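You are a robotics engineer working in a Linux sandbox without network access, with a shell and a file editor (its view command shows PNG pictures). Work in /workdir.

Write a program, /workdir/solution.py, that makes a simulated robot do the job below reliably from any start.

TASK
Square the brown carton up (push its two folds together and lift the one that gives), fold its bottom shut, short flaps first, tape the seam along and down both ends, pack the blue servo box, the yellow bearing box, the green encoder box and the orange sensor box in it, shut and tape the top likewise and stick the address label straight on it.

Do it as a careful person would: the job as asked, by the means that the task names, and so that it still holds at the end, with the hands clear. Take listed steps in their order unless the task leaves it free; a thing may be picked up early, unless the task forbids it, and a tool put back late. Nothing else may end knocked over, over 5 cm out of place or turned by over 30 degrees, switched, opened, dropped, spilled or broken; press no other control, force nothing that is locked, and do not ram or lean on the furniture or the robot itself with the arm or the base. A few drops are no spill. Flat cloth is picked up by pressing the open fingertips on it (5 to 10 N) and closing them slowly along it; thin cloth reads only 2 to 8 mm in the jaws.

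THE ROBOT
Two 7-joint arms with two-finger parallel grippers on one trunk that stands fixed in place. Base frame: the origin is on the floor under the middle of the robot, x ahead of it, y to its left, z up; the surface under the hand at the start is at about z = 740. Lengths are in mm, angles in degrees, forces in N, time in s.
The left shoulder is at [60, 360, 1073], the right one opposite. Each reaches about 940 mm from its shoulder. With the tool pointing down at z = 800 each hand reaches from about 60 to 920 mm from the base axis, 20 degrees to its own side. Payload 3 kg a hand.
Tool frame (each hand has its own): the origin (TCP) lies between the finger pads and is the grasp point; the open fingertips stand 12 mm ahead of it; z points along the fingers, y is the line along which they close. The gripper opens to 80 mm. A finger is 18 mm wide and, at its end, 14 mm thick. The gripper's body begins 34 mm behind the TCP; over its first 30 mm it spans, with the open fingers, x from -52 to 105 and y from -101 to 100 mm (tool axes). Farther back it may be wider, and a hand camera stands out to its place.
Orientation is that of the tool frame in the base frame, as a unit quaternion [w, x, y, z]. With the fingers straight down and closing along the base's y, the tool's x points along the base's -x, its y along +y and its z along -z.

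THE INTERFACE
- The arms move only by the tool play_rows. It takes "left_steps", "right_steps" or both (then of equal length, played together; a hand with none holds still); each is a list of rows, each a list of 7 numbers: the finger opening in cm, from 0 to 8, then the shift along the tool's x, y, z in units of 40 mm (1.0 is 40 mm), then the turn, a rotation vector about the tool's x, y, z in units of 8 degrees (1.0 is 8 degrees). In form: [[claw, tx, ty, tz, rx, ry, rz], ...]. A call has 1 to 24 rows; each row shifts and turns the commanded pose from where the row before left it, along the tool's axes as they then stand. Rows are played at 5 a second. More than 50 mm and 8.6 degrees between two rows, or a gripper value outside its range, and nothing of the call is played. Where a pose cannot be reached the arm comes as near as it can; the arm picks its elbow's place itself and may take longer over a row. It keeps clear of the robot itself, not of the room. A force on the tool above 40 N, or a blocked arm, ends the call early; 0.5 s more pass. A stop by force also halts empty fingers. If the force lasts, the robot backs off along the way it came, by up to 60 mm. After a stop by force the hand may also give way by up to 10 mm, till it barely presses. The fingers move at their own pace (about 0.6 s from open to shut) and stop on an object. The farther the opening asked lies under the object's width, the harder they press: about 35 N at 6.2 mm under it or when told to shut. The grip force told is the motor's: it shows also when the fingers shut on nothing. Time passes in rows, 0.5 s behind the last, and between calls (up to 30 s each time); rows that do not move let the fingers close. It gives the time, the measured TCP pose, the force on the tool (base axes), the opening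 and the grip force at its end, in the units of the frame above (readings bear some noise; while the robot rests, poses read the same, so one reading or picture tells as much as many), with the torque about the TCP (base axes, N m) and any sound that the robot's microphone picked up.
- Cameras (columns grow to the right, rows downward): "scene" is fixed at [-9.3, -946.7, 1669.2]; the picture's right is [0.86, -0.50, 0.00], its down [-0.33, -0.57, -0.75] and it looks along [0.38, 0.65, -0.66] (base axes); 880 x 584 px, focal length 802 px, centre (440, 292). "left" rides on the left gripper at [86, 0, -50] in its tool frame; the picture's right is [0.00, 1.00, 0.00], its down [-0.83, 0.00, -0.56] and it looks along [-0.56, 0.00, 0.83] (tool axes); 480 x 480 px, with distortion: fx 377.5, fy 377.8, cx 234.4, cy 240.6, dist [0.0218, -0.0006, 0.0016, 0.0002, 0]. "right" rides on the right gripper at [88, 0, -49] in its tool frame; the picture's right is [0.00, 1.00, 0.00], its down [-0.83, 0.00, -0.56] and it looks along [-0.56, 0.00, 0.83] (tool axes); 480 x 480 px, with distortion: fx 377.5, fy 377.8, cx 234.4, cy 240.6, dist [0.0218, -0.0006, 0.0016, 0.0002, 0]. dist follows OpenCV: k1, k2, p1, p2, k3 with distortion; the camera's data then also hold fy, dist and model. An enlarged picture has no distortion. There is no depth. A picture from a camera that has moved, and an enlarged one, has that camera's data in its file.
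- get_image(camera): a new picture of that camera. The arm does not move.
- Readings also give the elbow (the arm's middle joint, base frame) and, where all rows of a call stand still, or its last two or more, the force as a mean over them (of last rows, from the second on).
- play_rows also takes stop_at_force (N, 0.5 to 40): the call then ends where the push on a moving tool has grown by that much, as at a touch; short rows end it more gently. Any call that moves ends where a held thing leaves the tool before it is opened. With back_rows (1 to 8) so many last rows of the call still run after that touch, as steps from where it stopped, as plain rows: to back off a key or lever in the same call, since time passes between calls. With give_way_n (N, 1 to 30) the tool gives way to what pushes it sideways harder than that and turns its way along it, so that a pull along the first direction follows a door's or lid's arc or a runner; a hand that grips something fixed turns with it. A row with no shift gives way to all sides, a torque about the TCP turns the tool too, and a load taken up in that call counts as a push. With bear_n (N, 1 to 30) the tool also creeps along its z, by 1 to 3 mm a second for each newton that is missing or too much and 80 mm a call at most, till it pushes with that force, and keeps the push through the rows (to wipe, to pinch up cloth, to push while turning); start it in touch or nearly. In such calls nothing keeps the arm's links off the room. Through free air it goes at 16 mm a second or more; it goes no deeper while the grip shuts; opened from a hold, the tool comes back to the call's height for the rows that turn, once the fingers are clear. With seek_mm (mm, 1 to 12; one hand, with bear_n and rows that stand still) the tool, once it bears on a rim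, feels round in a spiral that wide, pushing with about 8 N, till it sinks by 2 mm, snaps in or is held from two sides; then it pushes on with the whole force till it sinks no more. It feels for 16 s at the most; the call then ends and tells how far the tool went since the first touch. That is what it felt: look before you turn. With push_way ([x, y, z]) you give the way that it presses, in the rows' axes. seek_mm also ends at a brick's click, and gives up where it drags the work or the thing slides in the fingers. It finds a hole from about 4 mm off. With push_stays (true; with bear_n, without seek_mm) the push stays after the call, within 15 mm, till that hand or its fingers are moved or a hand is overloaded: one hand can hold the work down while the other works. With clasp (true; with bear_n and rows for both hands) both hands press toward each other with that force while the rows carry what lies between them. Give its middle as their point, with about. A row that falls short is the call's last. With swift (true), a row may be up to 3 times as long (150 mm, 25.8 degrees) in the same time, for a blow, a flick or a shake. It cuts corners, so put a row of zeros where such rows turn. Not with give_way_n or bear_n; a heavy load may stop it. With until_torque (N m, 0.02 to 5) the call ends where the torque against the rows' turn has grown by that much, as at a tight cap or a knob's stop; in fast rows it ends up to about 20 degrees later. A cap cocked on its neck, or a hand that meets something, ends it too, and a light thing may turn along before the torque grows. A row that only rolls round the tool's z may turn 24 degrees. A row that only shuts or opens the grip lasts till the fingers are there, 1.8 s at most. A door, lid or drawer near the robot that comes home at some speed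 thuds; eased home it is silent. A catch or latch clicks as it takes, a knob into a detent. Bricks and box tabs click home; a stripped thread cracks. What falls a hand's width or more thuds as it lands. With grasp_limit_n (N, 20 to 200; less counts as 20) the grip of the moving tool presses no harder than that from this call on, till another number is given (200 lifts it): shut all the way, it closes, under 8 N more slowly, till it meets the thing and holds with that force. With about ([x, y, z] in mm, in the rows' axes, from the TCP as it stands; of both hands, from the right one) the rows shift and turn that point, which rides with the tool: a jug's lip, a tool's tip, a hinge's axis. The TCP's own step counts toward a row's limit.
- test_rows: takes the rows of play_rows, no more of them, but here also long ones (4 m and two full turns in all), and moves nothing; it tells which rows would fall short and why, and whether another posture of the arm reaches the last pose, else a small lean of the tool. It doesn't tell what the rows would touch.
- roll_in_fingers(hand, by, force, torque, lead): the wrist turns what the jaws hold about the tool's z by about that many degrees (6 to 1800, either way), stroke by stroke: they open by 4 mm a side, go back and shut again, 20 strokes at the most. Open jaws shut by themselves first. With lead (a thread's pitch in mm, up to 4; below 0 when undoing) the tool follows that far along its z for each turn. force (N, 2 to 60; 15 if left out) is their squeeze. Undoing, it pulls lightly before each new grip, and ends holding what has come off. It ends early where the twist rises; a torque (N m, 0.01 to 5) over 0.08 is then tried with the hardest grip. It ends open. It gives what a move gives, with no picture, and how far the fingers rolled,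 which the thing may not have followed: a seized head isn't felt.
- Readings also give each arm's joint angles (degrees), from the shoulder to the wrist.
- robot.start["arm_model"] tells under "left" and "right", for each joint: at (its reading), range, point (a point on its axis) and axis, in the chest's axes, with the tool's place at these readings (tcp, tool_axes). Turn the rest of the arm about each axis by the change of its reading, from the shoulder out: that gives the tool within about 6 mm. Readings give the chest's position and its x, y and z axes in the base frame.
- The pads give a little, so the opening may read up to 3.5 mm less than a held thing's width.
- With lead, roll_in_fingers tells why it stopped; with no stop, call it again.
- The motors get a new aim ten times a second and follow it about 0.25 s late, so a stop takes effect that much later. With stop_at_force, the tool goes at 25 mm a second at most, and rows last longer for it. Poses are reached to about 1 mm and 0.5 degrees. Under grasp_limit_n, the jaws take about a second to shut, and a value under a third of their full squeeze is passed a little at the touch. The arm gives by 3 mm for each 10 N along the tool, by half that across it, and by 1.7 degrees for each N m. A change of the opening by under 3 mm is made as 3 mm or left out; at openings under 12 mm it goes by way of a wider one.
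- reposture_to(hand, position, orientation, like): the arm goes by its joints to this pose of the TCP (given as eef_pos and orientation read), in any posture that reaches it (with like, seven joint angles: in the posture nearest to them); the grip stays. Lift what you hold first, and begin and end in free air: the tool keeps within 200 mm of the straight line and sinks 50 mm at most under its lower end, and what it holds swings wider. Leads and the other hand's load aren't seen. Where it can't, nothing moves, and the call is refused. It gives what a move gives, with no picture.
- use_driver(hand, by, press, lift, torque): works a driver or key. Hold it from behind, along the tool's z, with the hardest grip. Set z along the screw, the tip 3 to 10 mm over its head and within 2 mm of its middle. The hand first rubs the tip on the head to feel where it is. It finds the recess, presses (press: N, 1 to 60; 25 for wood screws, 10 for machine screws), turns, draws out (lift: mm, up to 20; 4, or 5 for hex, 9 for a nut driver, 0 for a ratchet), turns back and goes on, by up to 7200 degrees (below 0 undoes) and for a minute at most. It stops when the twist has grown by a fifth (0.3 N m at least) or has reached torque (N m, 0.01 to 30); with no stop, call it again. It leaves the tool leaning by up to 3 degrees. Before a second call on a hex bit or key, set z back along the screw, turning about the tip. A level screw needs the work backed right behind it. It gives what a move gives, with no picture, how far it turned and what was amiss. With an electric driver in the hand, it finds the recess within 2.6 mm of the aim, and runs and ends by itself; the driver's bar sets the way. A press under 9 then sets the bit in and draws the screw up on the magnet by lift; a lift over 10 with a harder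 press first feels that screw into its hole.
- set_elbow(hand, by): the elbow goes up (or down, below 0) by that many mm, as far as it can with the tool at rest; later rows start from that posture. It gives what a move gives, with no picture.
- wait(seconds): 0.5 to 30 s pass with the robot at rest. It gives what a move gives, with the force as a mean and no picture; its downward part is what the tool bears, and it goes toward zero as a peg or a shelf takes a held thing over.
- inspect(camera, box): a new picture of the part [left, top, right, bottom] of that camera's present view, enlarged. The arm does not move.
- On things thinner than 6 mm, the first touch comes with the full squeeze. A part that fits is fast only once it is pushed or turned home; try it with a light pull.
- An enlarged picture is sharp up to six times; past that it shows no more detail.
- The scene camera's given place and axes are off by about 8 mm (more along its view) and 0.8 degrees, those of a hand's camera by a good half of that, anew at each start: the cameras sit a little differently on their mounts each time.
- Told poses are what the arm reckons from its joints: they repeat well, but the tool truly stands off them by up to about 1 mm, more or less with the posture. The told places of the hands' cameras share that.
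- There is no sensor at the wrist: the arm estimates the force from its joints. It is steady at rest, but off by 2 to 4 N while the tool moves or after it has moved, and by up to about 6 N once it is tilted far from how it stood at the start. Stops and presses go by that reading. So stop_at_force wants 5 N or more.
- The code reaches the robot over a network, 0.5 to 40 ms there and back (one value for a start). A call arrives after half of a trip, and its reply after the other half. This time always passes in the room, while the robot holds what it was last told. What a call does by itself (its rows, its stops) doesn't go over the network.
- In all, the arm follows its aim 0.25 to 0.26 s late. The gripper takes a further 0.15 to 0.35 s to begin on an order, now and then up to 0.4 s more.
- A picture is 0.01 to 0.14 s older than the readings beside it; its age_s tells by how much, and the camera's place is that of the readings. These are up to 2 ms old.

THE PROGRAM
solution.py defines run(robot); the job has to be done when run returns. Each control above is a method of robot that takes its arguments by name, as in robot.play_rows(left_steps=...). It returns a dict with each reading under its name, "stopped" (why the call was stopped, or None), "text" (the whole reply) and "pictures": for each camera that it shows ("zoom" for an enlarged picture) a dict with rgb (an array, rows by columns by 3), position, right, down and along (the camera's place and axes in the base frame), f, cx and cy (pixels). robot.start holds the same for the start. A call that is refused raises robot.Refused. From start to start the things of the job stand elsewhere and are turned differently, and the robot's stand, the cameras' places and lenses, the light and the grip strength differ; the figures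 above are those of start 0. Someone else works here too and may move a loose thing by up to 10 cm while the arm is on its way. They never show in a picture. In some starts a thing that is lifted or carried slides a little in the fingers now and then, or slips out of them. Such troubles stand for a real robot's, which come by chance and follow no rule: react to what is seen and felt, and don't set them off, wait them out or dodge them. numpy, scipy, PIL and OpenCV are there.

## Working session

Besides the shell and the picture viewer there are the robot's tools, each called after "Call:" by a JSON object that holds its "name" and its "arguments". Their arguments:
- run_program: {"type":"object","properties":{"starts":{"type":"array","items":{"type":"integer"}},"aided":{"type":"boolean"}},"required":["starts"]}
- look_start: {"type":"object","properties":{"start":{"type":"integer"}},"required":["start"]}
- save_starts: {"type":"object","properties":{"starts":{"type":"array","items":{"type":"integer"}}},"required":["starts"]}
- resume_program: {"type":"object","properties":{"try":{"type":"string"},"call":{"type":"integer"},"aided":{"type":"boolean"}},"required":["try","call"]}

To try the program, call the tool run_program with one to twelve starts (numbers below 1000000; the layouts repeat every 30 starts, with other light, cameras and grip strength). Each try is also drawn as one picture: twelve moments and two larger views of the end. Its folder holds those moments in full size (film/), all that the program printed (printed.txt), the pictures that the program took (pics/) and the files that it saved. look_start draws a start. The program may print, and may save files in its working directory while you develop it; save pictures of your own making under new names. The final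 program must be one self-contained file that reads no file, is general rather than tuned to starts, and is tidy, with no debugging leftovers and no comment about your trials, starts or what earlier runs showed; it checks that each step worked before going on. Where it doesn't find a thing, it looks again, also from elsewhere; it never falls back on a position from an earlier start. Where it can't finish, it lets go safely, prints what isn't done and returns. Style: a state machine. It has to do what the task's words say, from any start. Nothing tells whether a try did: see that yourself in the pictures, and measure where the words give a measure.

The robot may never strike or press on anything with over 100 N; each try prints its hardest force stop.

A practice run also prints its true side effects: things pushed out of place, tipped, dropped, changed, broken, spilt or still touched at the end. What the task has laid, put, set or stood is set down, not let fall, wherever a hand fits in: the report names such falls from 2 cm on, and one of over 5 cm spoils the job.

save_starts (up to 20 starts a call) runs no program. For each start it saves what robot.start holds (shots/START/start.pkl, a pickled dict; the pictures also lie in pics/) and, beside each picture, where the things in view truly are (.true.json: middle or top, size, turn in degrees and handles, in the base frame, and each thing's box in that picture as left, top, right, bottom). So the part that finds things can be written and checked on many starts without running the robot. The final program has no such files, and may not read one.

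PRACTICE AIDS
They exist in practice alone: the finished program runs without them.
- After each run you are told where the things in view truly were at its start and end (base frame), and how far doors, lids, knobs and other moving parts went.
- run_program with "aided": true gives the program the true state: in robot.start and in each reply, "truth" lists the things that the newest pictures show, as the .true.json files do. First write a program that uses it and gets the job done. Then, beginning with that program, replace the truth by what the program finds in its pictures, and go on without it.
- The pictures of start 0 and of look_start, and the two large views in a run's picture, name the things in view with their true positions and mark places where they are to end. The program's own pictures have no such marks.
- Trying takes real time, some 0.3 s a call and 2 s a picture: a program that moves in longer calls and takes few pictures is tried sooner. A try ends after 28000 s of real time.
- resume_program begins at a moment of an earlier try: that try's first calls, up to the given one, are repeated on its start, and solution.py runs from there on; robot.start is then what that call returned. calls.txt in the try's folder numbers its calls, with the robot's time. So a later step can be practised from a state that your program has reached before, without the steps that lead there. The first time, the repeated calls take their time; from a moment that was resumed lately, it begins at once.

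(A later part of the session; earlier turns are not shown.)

Call:
{"name": "run_program", "arguments": {"starts": [16,34,35,37,39,40,41,42,43,44], "aided": true}}

```text
start 16: the program ran to its end; ended at 1386 s after 618 calls; force stops 4, the hardest at 40 N; side effects: none; picture: runs/072_start16/film.png
truly, at the start (base frame, mm): blue servo box middle [424.0, 152.0, 769.0], turned -91.0 degrees; brown carton inside top [392.0, -145.0, 823.0], turned -98.0 degrees; yellow bearing box middle [423.0, 57.0, 763.0], turned -91.0 degrees; green encoder box middle [338.0, 153.0, 766.0], turned -91.0 degrees; orange sensor box middle [337.0, 58.0, 767.0], turned -91.0 degrees; address label middle [521.0, 72.0, 815.0], turned -80.0 degrees; label feeder middle [566.0, 81.0, 777.0], turned -80.0 degrees; brown carton back top flap middle [503.0, -323.0, 751.0], turned to 0.0 degrees (shut 90.0, open 0.0); brown carton back wall middle [413.0, -310.0, 751.0], turned to 178.0 degrees (shut 90.0, open 0.0); brown carton front top flap middle [526.0, -165.0, 742.0], turned to 0.0 degrees (shut 90.0, open 0.0); brown carton left top flap middle [527.0, -135.0, 748.0], turned to 0.0 degrees (shut 90.0, open 0.0); brown carton left wall middle [440.0, -122.0, 748.0], turned to 2.0 degrees (shut 90.0, open 0.0); brown carton back bottom flap middle [322.0, -297.0, 751.0], turned to 0.0 degrees (shut 90.0, open 0.0); brown carton front bottom flap middle [346.0, -139.0, 742.0], turned to 0.0 degrees (shut 90.0, open 0.0); brown carton left bottom flap middle [354.0, -110.0, 748.0], turned to 0.0 degrees (shut 90.0, open 0.0); picking board middle [376.0, 107.0, 744.0], turned -91.0 degrees
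truly, at the end (base frame, mm): brown carton middle [387.0, -135.0, 792.0], turned 40.0 degrees; address label middle [471.0, -239.0, 845.0], turned 130.0 degrees; red tape gun middle [463.0, -547.0, 769.0], turned 15.0 degrees; green hose plug middle [406.0, 492.0, 756.0], turned 0.0 degrees; blue hose plug middle [365.0, 492.0, 756.0], turned 0.0 degrees; red hose plug middle [447.0, 492.0, 756.0], turned 0.0 degrees; yellow hose plug middle [324.0, 492.0, 756.0], turned 0.0 degrees; brown carton left top flap middle [385.0, -243.0, 837.0], turned to 93.6 degrees (shut 90.0, open 0.0); brown carton back top flap middle [466.0, -228.0, 843.0], turned to 90.2 degrees (shut 90.0, open 0.0); hose board middle [380.0, 720.0, 744.0], turned -90.0 degrees; brown carton left wall middle [354.0, -269.0, 792.0], turned to 89.4 degrees (shut 90.0, open 0.0); brown carton back wall middle [493.0, -260.0, 792.0], turned to 90.6 degrees (shut 90.0, open 0.0); air test panel middle [563.0, 720.0, 761.0], turned -90.0 degrees; brown carton front top flap middle [413.0, -166.0, 843.0], turned to 90.3 degrees (shut 90.0, open 0.0)
truly, parts that move: brown carton back top flap turns from 90 (shut) to 0 (open) degrees: 0 at the start, -94.4 to 90.3 on the way, 90.2 at the end; brown carton back wall turns from 90 (shut) to 0 (open) degrees: 178 at the start, 45 to 178 on the way, 90.6 at the end; brown carton front top flap turns from 90 (shut) to 0 (open) degrees: 0 at the start, -93.6 to 90.4 on the way, 90.3 at the end; brown carton left top flap turns from 90 (shut) to 0 (open) degrees: 0 at the start, 0 to 157.4 on the way, 93.6 at the end; brown carton left wall turns from 90 (shut) to 0 (open) degrees: 2 at the start, 2 to 135 on the way, 89.4 at the end; brown carton back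 bottom flap turns from 90 (shut) to 0 (open) degrees: 0 at the start, 0 to 90.3 on the way, 90 at the end; brown carton front bottom flap turns from 90 (shut) to 0 (open) degrees: 0 at the start, 0 to 90.3 on the way, 90 at the end; brown carton left bottom flap turns from 90 (shut) to 0 (open) degrees: 0 at the start, 0 to 150.2 on the way, 89.7 at the end
square: the fold did not give
stand_upright: stopped in row 5 (left hand): the force on the tool passed its limit at 40 N (the readings are from after the stop); the commanded pose is now the measured one
stand_upright: stopped in row 5 (left hand): the force on the tool passed its limit at 40 N (the readings are from after the stop); the commanded pose is now the measured one
stand_upright: stopped in row 5 (left hand): the force on the tool passed its limit at 40 N (the readings are from after the stop); the commanded pose is now the measured one
The carton is packed, taped and labelled.

start 34: the program ran to its end; ended at 1229 s after 549 calls; force stops 1, the hardest at 40 N; side effects: none; picture: runs/072_start34/film.png
truly, at the start (base frame, mm): blue servo box middle [421.0, 180.0, 769.0], turned -83.0 degrees; brown carton inside top [358.0, -110.0, 823.0], turned -102.0 degrees; yellow bearing box middle [433.0, 86.0, 763.0], turned -83.0 degrees; green encoder box middle [336.0, 169.0, 766.0], turned -83.0 degrees; orange sensor box middle [348.0, 75.0, 767.0], turned -83.0 degrees; address label middle [549.0, 120.0, 815.0], turned -112.0 degrees; carton leaflet middle [790.0, -194.0, 873.0], turned -91.0 degrees; label feeder middle [591.0, 103.0, 777.0], turned -112.0 degrees; picking board middle [379.0, 129.0, 744.0], turned -83.0 degrees; brown carton back top flap middle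 [458.0, -295.0, 751.0], turned to 0.0 degrees (shut 90.0, open 0.0); brown carton right top flap middle [447.0, -324.0, 745.0], turned to -0.0 degrees (shut 90.0, open 0.0); brown carton front top flap middle [491.0, -139.0, 742.0], turned to 0.0 degrees (shut 90.0, open 0.0); brown carton left top flap middle [494.0, -109.0, 748.0], turned to 0.0 degrees (shut 90.0, open 0.0); red hose plug middle [447.0, 492.0, 756.0], turned 0.0 degrees; brown carton back wall middle [368.0, -276.0, 751.0], turned to 178.0 degrees (shut 90.0, open 0.0); green hose plug middle [406.0, 492.0, 756.0], turned 0.0 degrees
truly, at the end (base frame, mm): brown carton middle [387.0, -134.0, 792.0], turned 39.0 degrees; address label middle [472.0, -242.0, 845.0], turned 130.0 degrees; red tape gun middle [445.0, -553.0, 769.0], turned -5.0 degrees; green hose plug middle [406.0, 492.0, 756.0], turned 0.0 degrees; blue hose plug middle [365.0, 492.0, 756.0], turned 0.0 degrees; red hose plug middle [447.0, 492.0, 756.0], turned 0.0 degrees; yellow hose plug middle [324.0, 492.0, 756.0], turned 0.0 degrees; brown carton left top flap middle [383.0, -242.0, 837.0], turned to 93.0 degrees (shut 90.0, open 0.0); brown carton back top flap middle [465.0, -229.0, 843.0], turned to 90.4 degrees (shut 90.0, open 0.0); hose board middle [380.0, 720.0, 744.0], turned -90.0 degrees; brown carton left wall middle [352.0, -268.0, 792.0], turned to 89.5 degrees (shut 90.0, open 0.0); brown carton back wall middle [491.0, -261.0, 792.0], turned to 90.5 degrees (shut 90.0, open 0.0); air test panel middle [563.0, 720.0, 761.0], turned -90.0 degrees
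truly, parts that move: brown carton back top flap turns from 90 (shut) to 0 (open) degrees: 0 at the start, -94.3 to 90.5 on the way, 90.4 at the end; brown carton right top flap turns from 90 (shut) to 0 (open) degrees: -0 at the start, -0.7 to 157.8 on the way, 93.9 at the end; brown carton front top flap turns from 90 (shut) to 0 (open) degrees: 0 at the start, -94.6 to 90.5 on the way, 90.5 at the end; brown carton left top flap turns from 90 (shut) to 0 (open) degrees: 0 at the start, 0 to 152.7 on the way, 93 at the end; brown carton back wall turns from 90 (shut) to 0 (open) degrees: 178 at the start, 45 to 178 on the way, 90.5 at the end; brown carton right wall turns from 90 (shut) to 0 (open) degrees: 2 at the start, 2 to 135 on the way, 89.5 at the end; brown carton left wall turns from 90 (shut) to 0 (open) degrees: 2 at the start, 2 to 135 on the way, 89.5 at the end; brown carton left bottom flap turns from 90 (shut) to 0 (open) degrees: 0 at the start, 0 to 154 on the way, 89.7 at the end
The carton is packed, taped and labelled.

start 35: the program ran to its end; ended at 1398 s after 609 calls; force stops 2, the hardest at 56 N; side effects: none; picture: runs/072_start35/film.png
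truly, at the start (base frame, mm): blue servo box middle [415.0, 184.0, 769.0], turned -88.0 degrees; brown carton inside top [383.0, -134.0, 823.0], turned -73.0 degrees; yellow bearing box middle [417.0, 89.0, 763.0], turned -88.0 degrees; green encoder box middle [329.0, 182.0, 766.0], turned -88.0 degrees; orange sensor box middle [331.0, 87.0, 767.0], turned -88.0 degrees; address label middle [583.0, 156.0, 815.0], turned -111.0 degrees; brown carton back wall middle [473.0, -273.0, 751.0], turned to 178.0 degrees (shut 90.0, open 0.0); brown carton back top flap middle [561.0, -246.0, 751.0], turned to -0.0 degrees (shut 90.0, open 0.0); label feeder middle [626.0, 140.0, 777.0], turned -111.0 degrees; brown carton back bottom flap middle [386.0, -300.0, 751.0], turned to 0.0 degrees (shut 90.0, open 0.0); carton leaflet middle [733.0, -203.0, 873.0], turned -94.0 degrees; brown carton front top flap middle [513.0, -93.0, 742.0], turned to 0.0 degrees (shut 90.0, open 0.0); brown carton left wall middle [417.0, -92.0, 748.0], turned to 2.0 degrees (shut 90.0, open 0.0); brown carton left top flap middle [500.0, -66.0, 748.0], turned to 0.0 degrees (shut 90.0, open 0.0); brown carton front bottom flap middle [339.0, -148.0, 742.0], turned to 0.0 degrees (shut 90.0, open 0.0); brown carton left bottom flap middle [333.0, -118.0, 748.0], turned to 0.0 degrees (shut 90.0, open 0.0)
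truly, at the end (base frame, mm): brown carton middle [391.0, -130.0, 792.0], turned 39.0 degrees; address label middle [479.0, -235.0, 845.0], turned 130.0 degrees; green hose plug middle [406.0, 492.0, 756.0], turned 0.0 degrees; blue hose plug middle [365.0, 492.0, 756.0], turned 0.0 degrees; red tape gun middle [467.0, -621.0, 769.0], turned -19.0 degrees; red hose plug middle [447.0, 492.0, 756.0], turned 0.0 degrees; yellow hose plug middle [324.0, 492.0, 756.0], turned 0.0 degrees; brown carton left top flap middle [389.0, -237.0, 837.0], turned to 93.0 degrees (shut 90.0, open 0.0); hose board middle [380.0, 720.0, 744.0], turned -90.0 degrees; brown carton back top flap middle [471.0, -223.0, 843.0], turned to 90.2 degrees (shut 90.0, open 0.0); brown carton left wall middle [358.0, -263.0, 792.0], turned to 88.8 degrees (shut 90.0, open 0.0); brown carton back wall middle [497.0, -255.0, 792.0], turned to 91.2 degrees (shut 90.0, open 0.0); air test panel middle [563.0, 720.0, 761.0], turned -90.0 degrees
truly, parts that move: brown carton back wall turns from 90 (shut) to 0 (open) degrees: 178 at the start, 45 to 178 on the way, 91.2 at the end; brown carton back top flap turns from 90 (shut) to 0 (open) degrees: -0 at the start, -94 to 90.4 on the way, 90.2 at the end; brown carton back bottom flap turns from 90 (shut) to 0 (open) degrees: 0 at the start, -0.5 to 90.3 on the way, 90 at the end; brown carton front top flap turns from 90 (shut) to 0 (open) degrees: 0 at the start, -93.5 to 90.4 on the way, 90.4 at the end; brown carton left wall turns from 90 (shut) to 0 (open) degrees: 2 at the start, 2 to 135 on the way, 88.8 at the end; brown carton left top flap turns from 90 (shut) to 0 (open) degrees: 0 at the start, -1.1 to 156.4 on the way, 93 at the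 end; brown carton front bottom flap turns from 90 (shut) to 0 (open) degrees: 0 at the start, 0 to 90.4 on the way, 90 at the end; brown carton left bottom flap turns from 90 (shut) to 0 (open) degrees: 0 at the start, 0 to 152 on the way, 89.7 at the end
square: stopped in row 9 (right hand): the force on the tool passed its limit at 56 N (the readings are from after the stop); the commanded pose is now the measured one
slide_flat: stopped in row 3 (right hand): the force on the tool passed its limit at 40 N (the readings are from after the stop); the commanded pose is now the measured one
The carton is packed, taped and labelled.

start 37: the program ran to its end; ended at 1249 s after 549 calls; force stops 0; side effects: none; picture: runs/072_start37/film.png
truly, at the start (base frame, mm): blue servo box middle [447.0, 189.0, 769.0], turned -89.0 degrees; brown carton inside top [364.0, -157.0, 823.0], turned -97.0 degrees; yellow bearing box middle [449.0, 94.0, 763.0], turned -89.0 degrees; green encoder box middle [361.0, 187.0, 766.0], turned -89.0 degrees; orange sensor box middle [363.0, 92.0, 767.0], turned -89.0 degrees; address label middle [568.0, 114.0, 815.0], turned -68.0 degrees; label feeder middle [610.0, 131.0, 777.0], turned -68.0 degrees; carton leaflet middle [737.0, -201.0, 873.0], turned -96.0 degrees; brown carton back top flap middle [480.0, -332.0, 751.0], turned to 0.0 degrees (shut 90.0, open 0.0); brown carton front top flap middle [499.0, -174.0, 742.0], turned to 0.0 degrees (shut 90.0, open 0.0); brown carton left top flap middle [499.0, -143.0, 748.0], turned to 0.0 degrees (shut 90.0, open 0.0); brown carton right top flap middle [473.0, -362.0, 745.0], turned to -0.0 degrees (shut 90.0, open 0.0); picking board middle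 [400.0, 143.0, 744.0], turned -89.0 degrees; brown carton back wall middle [389.0, -321.0, 751.0], turned to 178.0 degrees (shut 90.0, open 0.0); brown carton left wall middle [412.0, -133.0, 748.0], turned to 2.0 degrees (shut 90.0, open 0.0); brown carton right wall middle [386.0, -352.0, 745.0], turned to 2.0 degrees (shut 90.0, open 0.0)
truly, at the end (base frame, mm): brown carton middle [389.0, -132.0, 792.0], turned 39.0 degrees; address label middle [474.0, -234.0, 845.0], turned 129.0 degrees; red tape gun middle [440.0, -540.0, 769.0], turned 17.0 degrees; green hose plug middle [406.0, 492.0, 756.0], turned 0.0 degrees; blue hose plug middle [365.0, 492.0, 756.0], turned 0.0 degrees; red hose plug middle [447.0, 492.0, 756.0], turned 0.0 degrees; yellow hose plug middle [324.0, 492.0, 756.0], turned 0.0 degrees; brown carton left top flap middle [386.0, -240.0, 838.0], turned to 91.5 degrees (shut 90.0, open 0.0); brown carton back top flap middle [467.0, -227.0, 843.0], turned to 90.2 degrees (shut 90.0, open 0.0); hose board middle [380.0, 720.0, 744.0], turned -90.0 degrees; brown carton left wall middle [354.0, -266.0, 792.0], turned to 89.6 degrees (shut 90.0, open 0.0); brown carton back wall middle [493.0, -258.0, 792.0], turned to 90.4 degrees (shut 90.0, open 0.0); air test panel middle [563.0, 720.0, 761.0], turned -90.0 degrees
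truly, parts that move: brown carton back top flap turns from 90 (shut) to 0 (open) degrees: 0 at the start, -94.2 to 90.3 on the way, 90.2 at the end; brown carton front top flap turns from 90 (shut) to 0 (open) degrees: 0 at the start, -94.2 to 90.4 on the way, 90.3 at the end; brown carton left top flap turns from 90 (shut) to 0 (open) degrees: 0 at the start, 0 to 153.9 on the way, 91.5 at the end; brown carton right top flap turns from 90 (shut) to 0 (open) degrees: -0 at the start, -0.1 to 151.2 on the way, 90.5 at the end; brown carton back wall turns from 90 (shut) to 0 (open) degrees: 178 at the start, 45 to 178 on the way, 90.4 at the end; brown carton left wall turns from 90 (shut) to 0 (open) degrees: 2 at the start, 2 to 135 on the way, 89.6 at the end; brown carton right wall turns from 90 (shut) to 0 (open) degrees: 2 at the start, 2 to 135 on the way, 89.6 at the end; brown carton left bottom flap turns from 90 (shut) to 0 (open) degrees: 0 at the start, 0 to 152.1 on the way, 89.7 at the end
The carton is packed, taped and labelled.

start 39: the program ran to its end; ended at 1364 s after 624 calls; force stops 0; side effects: none; picture: runs/072_start39/film.png
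truly, at the start (base frame, mm): brown carton middle [441.0, -121.0, 742.0], turned -85.0 degrees; blue servo box middle [441.0, 183.0, 769.0], turned -86.0 degrees; brown carton inside top [397.0, -125.0, 823.0], turned -85.0 degrees; yellow bearing box middle [448.0, 88.0, 763.0], turned -86.0 degrees; green encoder box middle [355.0, 176.0, 766.0], turned -86.0 degrees; orange sensor box middle [362.0, 81.0, 767.0], turned -86.0 degrees; address label middle [558.0, 125.0, 815.0], turned -76.0 degrees; label feeder middle [602.0, 136.0, 777.0], turned -76.0 degrees; carton leaflet middle [721.0, -183.0, 873.0], turned -98.0 degrees; brown carton back top flap middle [546.0, -272.0, 751.0], turned to 0.0 degrees (shut 90.0, open 0.0); brown carton back wall middle [455.0, -280.0, 751.0], turned to 178.0 degrees (shut 90.0, open 0.0); picking board middle [396.0, 134.0, 744.0], turned -86.0 degrees; brown carton front top flap middle [532.0, -113.0, 742.0], turned to 0.0 degrees (shut 90.0, open 0.0); brown carton back bottom flap middle [364.0, -288.0, 751.0], turned to 0.0 degrees (shut 90.0, open 0.0); brown carton left top flap middle [525.0, -83.0, 748.0], turned to 0.0 degrees (shut 90.0, open 0.0); brown carton left wall middle [438.0, -91.0, 748.0], turned to 2.0 degrees (shut 90.0, open 0.0)
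truly, at the end (base frame, mm): brown carton middle [387.0, -134.0, 792.0], turned 41.0 degrees; address label middle [475.0, -240.0, 845.0], turned 131.0 degrees; red tape gun middle [445.0, -532.0, 769.0], turned 12.0 degrees; brown carton left top flap middle [387.0, -242.0, 839.0], turned to 90.0 degrees (shut 90.0, open 0.0); brown carton back top flap middle [468.0, -227.0, 843.0], turned to 90.2 degrees (shut 90.0, open 0.0); brown carton left wall middle [356.0, -269.0, 792.0], turned to 89.5 degrees (shut 90.0, open 0.0); brown carton back wall middle [495.0, -258.0, 792.0], turned to 90.5 degrees (shut 90.0, open 0.0)
truly, parts that move: brown carton back top flap turns from 90 (shut) to 0 (open) degrees: 0 at the start, -94.3 to 90.3 on the way, 90.2 at the end; brown carton back wall turns from 90 (shut) to 0 (open) degrees: 178 at the start, 45 to 178 on the way, 90.5 at the end; brown carton front top flap turns from 90 (shut) to 0 (open) degrees: 0 at the start, -94 to 90.3 on the way, 90.3 at the end; brown carton back bottom flap turns from 90 (shut) to 0 (open) degrees: 0 at the start, -0.2 to 90.4 on the way, 90 at the end; brown carton left top flap turns from 90 (shut) to 0 (open) degrees: 0 at the start, 0 to 151.5 on the way, 90 at the end; brown carton left wall turns from 90 (shut) to 0 (open) degrees: 2 at the start, 2 to 135 on the way, 89.5 at the end; brown carton left bottom flap turns from 90 (shut) to 0 (open) degrees: 0 at the start, 0 to 151.9 on the way, 89.7 at the end; brown carton front bottom flap turns from 90 (shut) to 0 (open) degrees: 0 at the start, 0 to 90.4 on the way, 90 at the end
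pick_box: it is no longer where it was seen
pick_box: stopped in row 5 (right hand): the held thing left the tool; the commanded pose is now the measured one
The carton is packed, taped and labelled.

start 40: the program ran to its end; ended at 1242 s after 549 calls; force stops 0; side effects: none; picture: runs/072_start40/film.png
truly, at the start (base frame, mm): brown carton middle [483.0, -123.0, 742.0], turned -90.0 degrees; blue servo box middle [441.0, 177.0, 769.0], turned -103.0 degrees; brown carton inside top [438.0, -123.0, 823.0], turned -90.0 degrees; yellow bearing box middle [419.0, 85.0, 763.0], turned -103.0 degrees; green encoder box middle [357.0, 197.0, 766.0], turned -103.0 degrees; orange sensor box middle [336.0, 104.0, 767.0], turned -103.0 degrees; address label middle [536.0, 146.0, 815.0], turned -93.0 degrees; label feeder middle [581.0, 144.0, 777.0], turned -93.0 degrees; carton leaflet middle [766.0, -191.0, 873.0], turned -91.0 degrees; brown carton front top flap middle [574.0, -123.0, 742.0], turned to 0.0 degrees (shut 90.0, open 0.0); brown carton back top flap middle [575.0, -283.0, 751.0], turned to 0.0 degrees (shut 90.0, open 0.0); brown carton left top flap middle [570.0, -93.0, 748.0], turned to 0.0 degrees (shut 90.0, open 0.0); brown carton back wall middle [483.0, -283.0, 751.0], turned to 178.0 degrees (shut 90.0, open 0.0); brown carton left wall middle [483.0, -93.0, 748.0], turned to 2.0 degrees (shut 90.0, open 0.0); brown carton left bottom flap middle [395.0, -93.0, 748.0], turned to 0.0 degrees (shut 90.0, open 0.0); brown carton front bottom flap middle [392.0, -123.0, 742.0], turned to 0.0 degrees (shut 90.0, open 0.0)
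truly, at the end (base frame, mm): brown carton middle [393.0, -134.0, 792.0], turned 40.0 degrees; address label middle [479.0, -235.0, 845.0], turned 130.0 degrees; red tape gun middle [434.0, -563.0, 769.0], turned 19.0 degrees; brown carton left top flap middle [392.0, -242.0, 839.0], turned to 90.9 degrees (shut 90.0, open 0.0); brown carton back top flap middle [473.0, -227.0, 843.0], turned to 90.2 degrees (shut 90.0, open 0.0); brown carton left wall middle [361.0, -268.0, 792.0], turned to 89.5 degrees (shut 90.0, open 0.0); brown carton back wall middle [499.0, -259.0, 792.0], turned to 90.5 degrees (shut 90.0, open 0.0)
truly, parts that move: brown carton front top flap turns from 90 (shut) to 0 (open) degrees: 0 at the start, -93.7 to 90.3 on the way, 90.3 at the end; brown carton back top flap turns from 90 (shut) to 0 (open) degrees: 0 at the start, -94 to 90.3 on the way, 90.2 at the end; brown carton left top flap turns from 90 (shut) to 0 (open) degrees: 0 at the start, 0 to 153.2 on the way, 90.9 at the end; brown carton back wall turns from 90 (shut) to 0 (open) degrees: 178 at the start, 45 to 178 on the way, 90.5 at the end; brown carton left wall turns from 90 (shut) to 0 (open) degrees: 2 at the start, 2 to 135 on the way, 89.5 at the end; brown carton left bottom flap turns from 90 (shut) to 0 (open) degrees: 0 at the start, 0 to 151.2 on the way, 89.7 at the end; brown carton front bottom flap turns from 90 (shut) to 0 (open) degrees: 0 at the start, 0 to 90.3 on the way, 90 at the end; brown carton back bottom flap turns from 90 (shut) to 0 (open) degrees: 0 at the start, 0 to 90.3 on the way, 90 at the end
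The carton is packed, taped and labelled.

start 41: the program ran to its end; ended at 1295 s after 584 calls; force stops 0; side effects: none; picture: runs/072_start41/film.png
truly, at the start (base frame, mm): blue servo box middle [438.0, 195.0, 769.0], turned -99.0 degrees; brown carton inside top [338.0, -120.0, 823.0], turned -76.0 degrees; yellow bearing box middle [423.0, 101.0, 763.0], turned -99.0 degrees; green encoder box middle [353.0, 209.0, 766.0], turned -99.0 degrees; orange sensor box middle [338.0, 115.0, 767.0], turned -99.0 degrees; address label middle [572.0, 121.0, 815.0], turned -105.0 degrees; brown carton back top flap middle [508.0, -243.0, 751.0], turned to 0.0 degrees (shut 90.0, open 0.0); brown carton right top flap middle [511.0, -273.0, 745.0], turned to -0.0 degrees (shut 90.0, open 0.0); brown carton back wall middle [419.0, -265.0, 751.0], turned to 178.0 degrees (shut 90.0, open 0.0); carton leaflet middle [771.0, -209.0, 873.0], turned -94.0 degrees; brown carton right wall middle [426.0, -294.0, 745.0], turned to 2.0 degrees (shut 90.0, open 0.0); brown carton front top flap middle [470.0, -88.0, 742.0], turned to 0.0 degrees (shut 90.0, open 0.0); label feeder middle [616.0, 109.0, 777.0], turned -105.0 degrees; brown carton left top flap middle [459.0, -59.0, 748.0], turned to 0.0 degrees (shut 90.0, open 0.0); picking board middle [384.0, 159.0, 744.0], turned -99.0 degrees; brown carton back bottom flap middle [330.0, -286.0, 751.0], turned to 0.0 degrees (shut 90.0, open 0.0)
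truly, at the end (base frame, mm): brown carton middle [390.0, -131.0, 792.0], turned 39.0 degrees; address label middle [475.0, -234.0, 845.0], turned 129.0 degrees; red tape gun middle [463.0, -498.0, 769.0], turned -6.0 degrees; green hose plug middle [406.0, 492.0, 756.0], turned 0.0 degrees; blue hose plug middle [365.0, 492.0, 756.0], turned 0.0 degrees; red hose plug middle [447.0, 492.0, 756.0], turned 0.0 degrees; yellow hose plug middle [324.0, 492.0, 756.0], turned 0.0 degrees; brown carton left top flap middle [386.0, -238.0, 838.0], turned to 91.1 degrees (shut 90.0, open 0.0); brown carton back top flap middle [469.0, -225.0, 843.0], turned to 90.2 degrees (shut 90.0, open 0.0); hose board middle [380.0, 720.0, 744.0], turned -90.0 degrees; brown carton left wall middle [355.0, -264.0, 792.0], turned to 88.9 degrees (shut 90.0, open 0.0); brown carton back wall middle [494.0, -256.0, 792.0], turned to 91.1 degrees (shut 90.0, open 0.0); air test panel middle [563.0, 720.0, 761.0], turned -90.0 degrees
truly, parts that move: brown carton back top flap turns from 90 (shut) to 0 (open) degrees: 0 at the start, -93.8 to 90.4 on the way, 90.2 at the end; brown carton right top flap turns from 90 (shut) to 0 (open) degrees: -0 at the start, -0.2 to 153.1 on the way, 91 at the end; brown carton back wall turns from 90 (shut) to 0 (open) degrees: 178 at the start, 45 to 178 on the way, 91.1 at the end; brown carton right wall turns from 90 (shut) to 0 (open) degrees: 2 at the start, 2 to 135 on the way, 88.9 at the end; brown carton front top flap turns from 90 (shut) to 0 (open) degrees: 0 at the start, -94.1 to 90.4 on the way, 90.3 at the end; brown carton left top flap turns from 90 (shut) to 0 (open) degrees: 0 at the start, 0 to 153.2 on the way, 91.1 at the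 end; brown carton back bottom flap turns from 90 (shut) to 0 (open) degrees: 0 at the start, -0.1 to 90.3 on the way, 90 at the end; brown carton right bottom flap turns from 90 (shut) to 0 (open) degrees: -0 at the start, -0 to 151.9 on the way, 89.7 at the end
pick_box: it is no longer where it was seen
The carton is packed, taped and labelled.

start 42: the program ran to its end; ended at 1310 s after 575 calls; force stops 2, the hardest at 42 N; side effects: none; picture: runs/072_start42/film.png
truly, at the start (base frame, mm): blue servo box middle [423.0, 156.0, 769.0], turned -87.0 degrees; brown carton inside top [389.0, -130.0, 823.0], turned -109.0 degrees; yellow bearing box middle [427.0, 61.0, 763.0], turned -87.0 degrees; green encoder box middle [337.0, 152.0, 766.0], turned -87.0 degrees; orange sensor box middle [341.0, 57.0, 767.0], turned -87.0 degrees; address label middle [540.0, 128.0, 815.0], turned -80.0 degrees; carton leaflet middle [741.0, -187.0, 873.0], turned -88.0 degrees; label feeder middle [585.0, 136.0, 777.0], turned -80.0 degrees; picking board middle [377.0, 108.0, 744.0], turned -87.0 degrees; brown carton front top flap middle [518.0, -174.0, 742.0], turned to 0.0 degrees (shut 90.0, open 0.0); brown carton left top flap middle [524.0, -144.0, 748.0], turned to 0.0 degrees (shut 90.0, open 0.0); brown carton back top flap middle [466.0, -325.0, 751.0], turned to 0.0 degrees (shut 90.0, open 0.0); brown carton right top flap middle [453.0, -352.0, 745.0], turned to -0.0 degrees (shut 90.0, open 0.0); brown carton left wall middle [441.0, -116.0, 748.0], turned to 2.0 degrees (shut 90.0, open 0.0); brown carton back wall middle [380.0, -295.0, 751.0], turned to 178.0 degrees (shut 90.0, open 0.0); brown carton right wall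 middle [370.0, -324.0, 745.0], turned to 2.0 degrees (shut 90.0, open 0.0)
truly, at the end (base frame, mm): brown carton middle [389.0, -132.0, 792.0], turned 39.0 degrees; address label middle [475.0, -235.0, 845.0], turned 130.0 degrees; red tape gun middle [446.0, -548.0, 769.0], turned 0.0 degrees; green hose plug middle [406.0, 492.0, 756.0], turned 0.0 degrees; blue hose plug middle [365.0, 492.0, 756.0], turned 0.0 degrees; red hose plug middle [447.0, 492.0, 756.0], turned 0.0 degrees; yellow hose plug middle [324.0, 492.0, 756.0], turned 0.0 degrees; brown carton left top flap middle [386.0, -239.0, 839.0], turned to 90.0 degrees (shut 90.0, open 0.0); brown carton back top flap middle [469.0, -226.0, 843.0], turned to 90.1 degrees (shut 90.0, open 0.0); hose board middle [380.0, 720.0, 744.0], turned -90.0 degrees; brown carton left wall middle [355.0, -266.0, 792.0], turned to 89.1 degrees (shut 90.0, open 0.0); brown carton back wall middle [494.0, -258.0, 792.0], turned to 90.9 degrees (shut 90.0, open 0.0); air test panel middle [563.0, 720.0, 761.0], turned -90.0 degrees
truly, parts that move: brown carton front top flap turns from 90 (shut) to 0 (open) degrees: 0 at the start, -93.3 to 90.3 on the way, 90.3 at the end; brown carton left top flap turns from 90 (shut) to 0 (open) degrees: 0 at the start, 0 to 149.1 on the way, 90 at the end; brown carton back top flap turns from 90 (shut) to 0 (open) degrees: 0 at the start, -93.8 to 90.3 on the way, 90.1 at the end; brown carton right top flap turns from 90 (shut) to 0 (open) degrees: -0 at the start, -0.1 to 148.7 on the way, 90 at the end; brown carton left wall turns from 90 (shut) to 0 (open) degrees: 2 at the start, 2 to 135 on the way, 89.1 at the end; brown carton back wall turns from 90 (shut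) to 0 (open) degrees: 178 at the start, 45 to 178 on the way, 90.9 at the end; brown carton right wall turns from 90 (shut) to 0 (open) degrees: 2 at the start, 2 to 135 on the way, 89.1 at the end; brown carton left bottom flap turns from 90 (shut) to 0 (open) degrees: 0 at the start, 0 to 149.4 on the way, 89.7 at the end
square: stopped in row 8 (right hand): the force on the tool passed its limit at 42 N (the readings are from after the stop); the commanded pose is now the measured one
The carton is packed, taped and labelled.

start 43: the program ran to its end; ended at 1341 s after 621 calls; force stops 1, the hardest at 42 N; side effects: none; picture: runs/072_start43/film.png
truly, at the start (base frame, mm): blue servo box middle [438.0, 183.0, 769.0], turned -97.0 degrees; brown carton inside top [352.0, -102.0, 823.0], turned -82.0 degrees; yellow bearing box middle [427.0, 89.0, 763.0], turned -97.0 degrees; green encoder box middle [353.0, 193.0, 766.0], turned -97.0 degrees; orange sensor box middle [342.0, 99.0, 767.0], turned -97.0 degrees; address label middle [545.0, 112.0, 815.0], turned -73.0 degrees; carton leaflet middle [725.0, -206.0, 873.0], turned -74.0 degrees; brown carton back top flap middle [507.0, -242.0, 751.0], turned to 0.0 degrees (shut 90.0, open 0.0); brown carton right top flap middle [508.0, -273.0, 745.0], turned to -0.0 degrees (shut 90.0, open 0.0); label feeder middle [589.0, 125.0, 777.0], turned -73.0 degrees; brown carton back wall middle [417.0, -254.0, 751.0], turned to 178.0 degrees (shut 90.0, open 0.0); brown carton front top flap middle [486.0, -84.0, 742.0], turned to 0.0 degrees (shut 90.0, open 0.0); brown carton right wall middle [421.0, -284.0, 745.0], turned to 2.0 degrees (shut 90.0, open 0.0); brown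 carton left top flap middle [479.0, -54.0, 748.0], turned to 0.0 degrees (shut 90.0, open 0.0); picking board middle [385.0, 144.0, 744.0], turned -97.0 degrees; brown carton left wall middle [392.0, -66.0, 748.0], turned to 2.0 degrees (shut 90.0, open 0.0)
truly, at the end (base frame, mm): brown carton middle [384.0, -134.0, 792.0], turned 39.0 degrees; address label middle [471.0, -243.0, 845.0], turned 129.0 degrees; red tape gun middle [427.0, -537.0, 769.0], turned -1.0 degrees; green hose plug middle [406.0, 492.0, 756.0], turned 0.0 degrees; blue hose plug middle [365.0, 492.0, 756.0], turned 0.0 degrees; red hose plug middle [447.0, 492.0, 756.0], turned 0.0 degrees; yellow hose plug middle [324.0, 492.0, 756.0], turned 0.0 degrees; brown carton left top flap middle [380.0, -242.0, 837.0], turned to 93.6 degrees (shut 90.0, open 0.0); brown carton back top flap middle [463.0, -229.0, 843.0], turned to 90.3 degrees (shut 90.0, open 0.0); hose board middle [380.0, 720.0, 744.0], turned -90.0 degrees; brown carton left wall middle [349.0, -268.0, 792.0], turned to 89.3 degrees (shut 90.0, open 0.0); brown carton back wall middle [488.0, -261.0, 792.0], turned to 90.7 degrees (shut 90.0, open 0.0); air test panel middle [563.0, 720.0, 761.0], turned -90.0 degrees
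truly, parts that move: brown carton back top flap turns from 90 (shut) to 0 (open) degrees: 0 at the start, -94.4 to 90.4 on the way, 90.3 at the end; brown carton right top flap turns from 90 (shut) to 0 (open) degrees: -0 at the start, -0.2 to 154.4 on the way, 92.1 at the end; brown carton back wall turns from 90 (shut) to 0 (open) degrees: 178 at the start, 45 to 178 on the way, 90.7 at the end; brown carton front top flap turns from 90 (shut) to 0 (open) degrees: 0 at the start, -93.5 to 90.5 on the way, 90.4 at the end; brown carton right wall turns from 90 (shut) to 0 (open) degrees: 2 at the start, 2 to 135 on the way, 89.3 at the end; brown carton left top flap turns from 90 (shut) to 0 (open) degrees: 0 at the start, 0 to 157.3 on the way, 93.6 at the end; brown carton left wall turns from 90 (shut) to 0 (open) degrees: 2 at the start, 2 to 135 on the way, 89.3 at the end; brown carton right bottom flap turns from 90 (shut) to 0 (open) degrees: -0 at the start, -0 to 154.5 on the way, 89.7 at the end
square: stopped in row 8 (left hand): the force on the tool passed its limit at 42 N (the readings are from after the stop); the commanded pose is now the measured one
pick_box: stopped in row 5 (right hand): the held thing left the tool; the commanded pose is now the measured one
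The carton is packed, taped and labelled.

start 44: the program ran to its end; ended at 743 s after 340 calls; force stops 1, the hardest at 46 N; side effects: none; picture: runs/072_start44/film.png
truly, at the start (base frame, mm): blue servo box middle [449.0, 181.0, 769.0], turned -95.0 degrees; brown carton inside top [422.0, -86.0, 823.0], turned -104.0 degrees; yellow bearing box middle [441.0, 86.0, 763.0], turned -95.0 degrees; green encoder box middle [363.0, 188.0, 766.0], turned -95.0 degrees; orange sensor box middle [355.0, 93.0, 767.0], turned -95.0 degrees; address label middle [574.0, 120.0, 815.0], turned -77.0 degrees; carton leaflet middle [758.0, -180.0, 873.0], turned -88.0 degrees; brown carton back top flap middle [517.0, -273.0, 751.0], turned to 0.0 degrees (shut 90.0, open 0.0); brown carton right top flap middle [506.0, -302.0, 745.0], turned to -0.0 degrees (shut 90.0, open 0.0); brown carton front top flap middle [554.0, -118.0, 742.0], turned to 0.0 degrees (shut 90.0, open 0.0); brown carton left top flap middle [558.0, -88.0, 748.0], turned to 0.0 degrees (shut 90.0, open 0.0); brown carton back wall middle [428.0, -252.0, 751.0], turned to 178.0 degrees (shut 90.0, open 0.0); label feeder middle [619.0, 130.0, 777.0], turned -77.0 degrees; brown carton right wall middle [421.0, -281.0, 745.0], turned to 2.0 degrees (shut 90.0, open 0.0); brown carton left wall middle [473.0, -67.0, 748.0], turned to 2.0 degrees (shut 90.0, open 0.0); red hose plug middle [447.0, 492.0, 756.0], turned 0.0 degrees
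truly, at the end (base frame, mm): brown carton middle [391.0, -137.0, 871.0], turned -139.0 degrees; blue servo box middle [449.0, 181.0, 769.0], turned -95.0 degrees; yellow bearing box middle [441.0, 86.0, 763.0], turned -95.0 degrees; green encoder box middle [363.0, 188.0, 766.0], turned -95.0 degrees; orange sensor box middle [355.0, 93.0, 767.0], turned -95.0 degrees; address label middle [574.0, 120.0, 815.0], turned -77.0 degrees; brown carton back bottom flap middle [475.0, -238.0, 947.0], turned to 51.6 degrees (shut 90.0, open 0.0); brown carton right bottom flap middle [390.0, -247.0, 917.0], turned to 91.5 degrees (shut 90.0, open 0.0); brown carton right wall middle [359.0, -273.0, 871.0], turned to 89.2 degrees (shut 90.0, open 0.0); brown carton back wall middle [496.0, -263.0, 871.0], turned to 90.8 degrees (shut 90.0, open 0.0); green hose plug middle [406.0, 492.0, 756.0], turned 0.0 degrees; red tape gun middle [541.0, -464.0, 767.0], turned -61.0 degrees; blue hose plug middle [365.0, 492.0, 756.0], turned 0.0 degrees; red hose plug middle [447.0, 492.0, 756.0], turned 0.0 degrees; yellow hose plug middle [324.0, 492.0, 756.0], turned 0.0 degrees; brown carton front bottom flap middle [412.0, -161.0, 947.0], turned to 51.4 degrees (shut 90.0, open 0.0)
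truly, parts that move: brown carton back top flap turns from 90 (shut) to 0 (open) degrees: 0 at the start, -0.3 to 0.6 on the way, 0.4 at the end; brown carton right top flap turns from 90 (shut) to 0 (open) degrees: -0 at the start, -0 to 0.1 on the way, 0.1 at the end; brown carton front top flap turns from 90 (shut) to 0 (open) degrees: 0 at the start, 0 to 0.6 on the way, 0.2 at the end; brown carton left top flap turns from 90 (shut) to 0 (open) degrees: 0 at the start, 0 to 0 on the way, 0 at the end; brown carton back wall turns from 90 (shut) to 0 (open) degrees: 178 at the start, 45 to 178 on the way, 90.8 at the end; brown carton right wall turns from 90 (shut) to 0 (open) degrees: 2 at the start, 2 to 135 on the way, 89.2 at the end; brown carton left wall turns from 90 (shut) to 0 (open) degrees: 2 at the start, 2 to 135 on the way, 89.2 at the end; brown carton left bottom flap turns from 90 (shut) to 0 (open) degrees: 0 at the start, 0 to 149.4 on the way, 89.3 at the end
square: the fold did not give
square: the fold did not give
square: stopped in row 9 (right hand): the force on the tool passed its limit at 46 N (the readings are from after the stop); the commanded pose is now the measured one
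take_gun: stopped in row 8 (right hand): the held thing left the tool; the commanded pose is now the measured one
take_gun: the tape gun is not to be seen
take_gun: the tape gun is not to be seen
take_gun: the tape gun is not to be seen
take_gun: the tape gun is not to be seen
take_gun: the tape gun is not to be seen
Gave up at 'recover'. Not done: shutting and taping the bottom, packing the green box, packing the blue box, packing the orange box, packing the yellow box, shutting and taping the top, the label.
```

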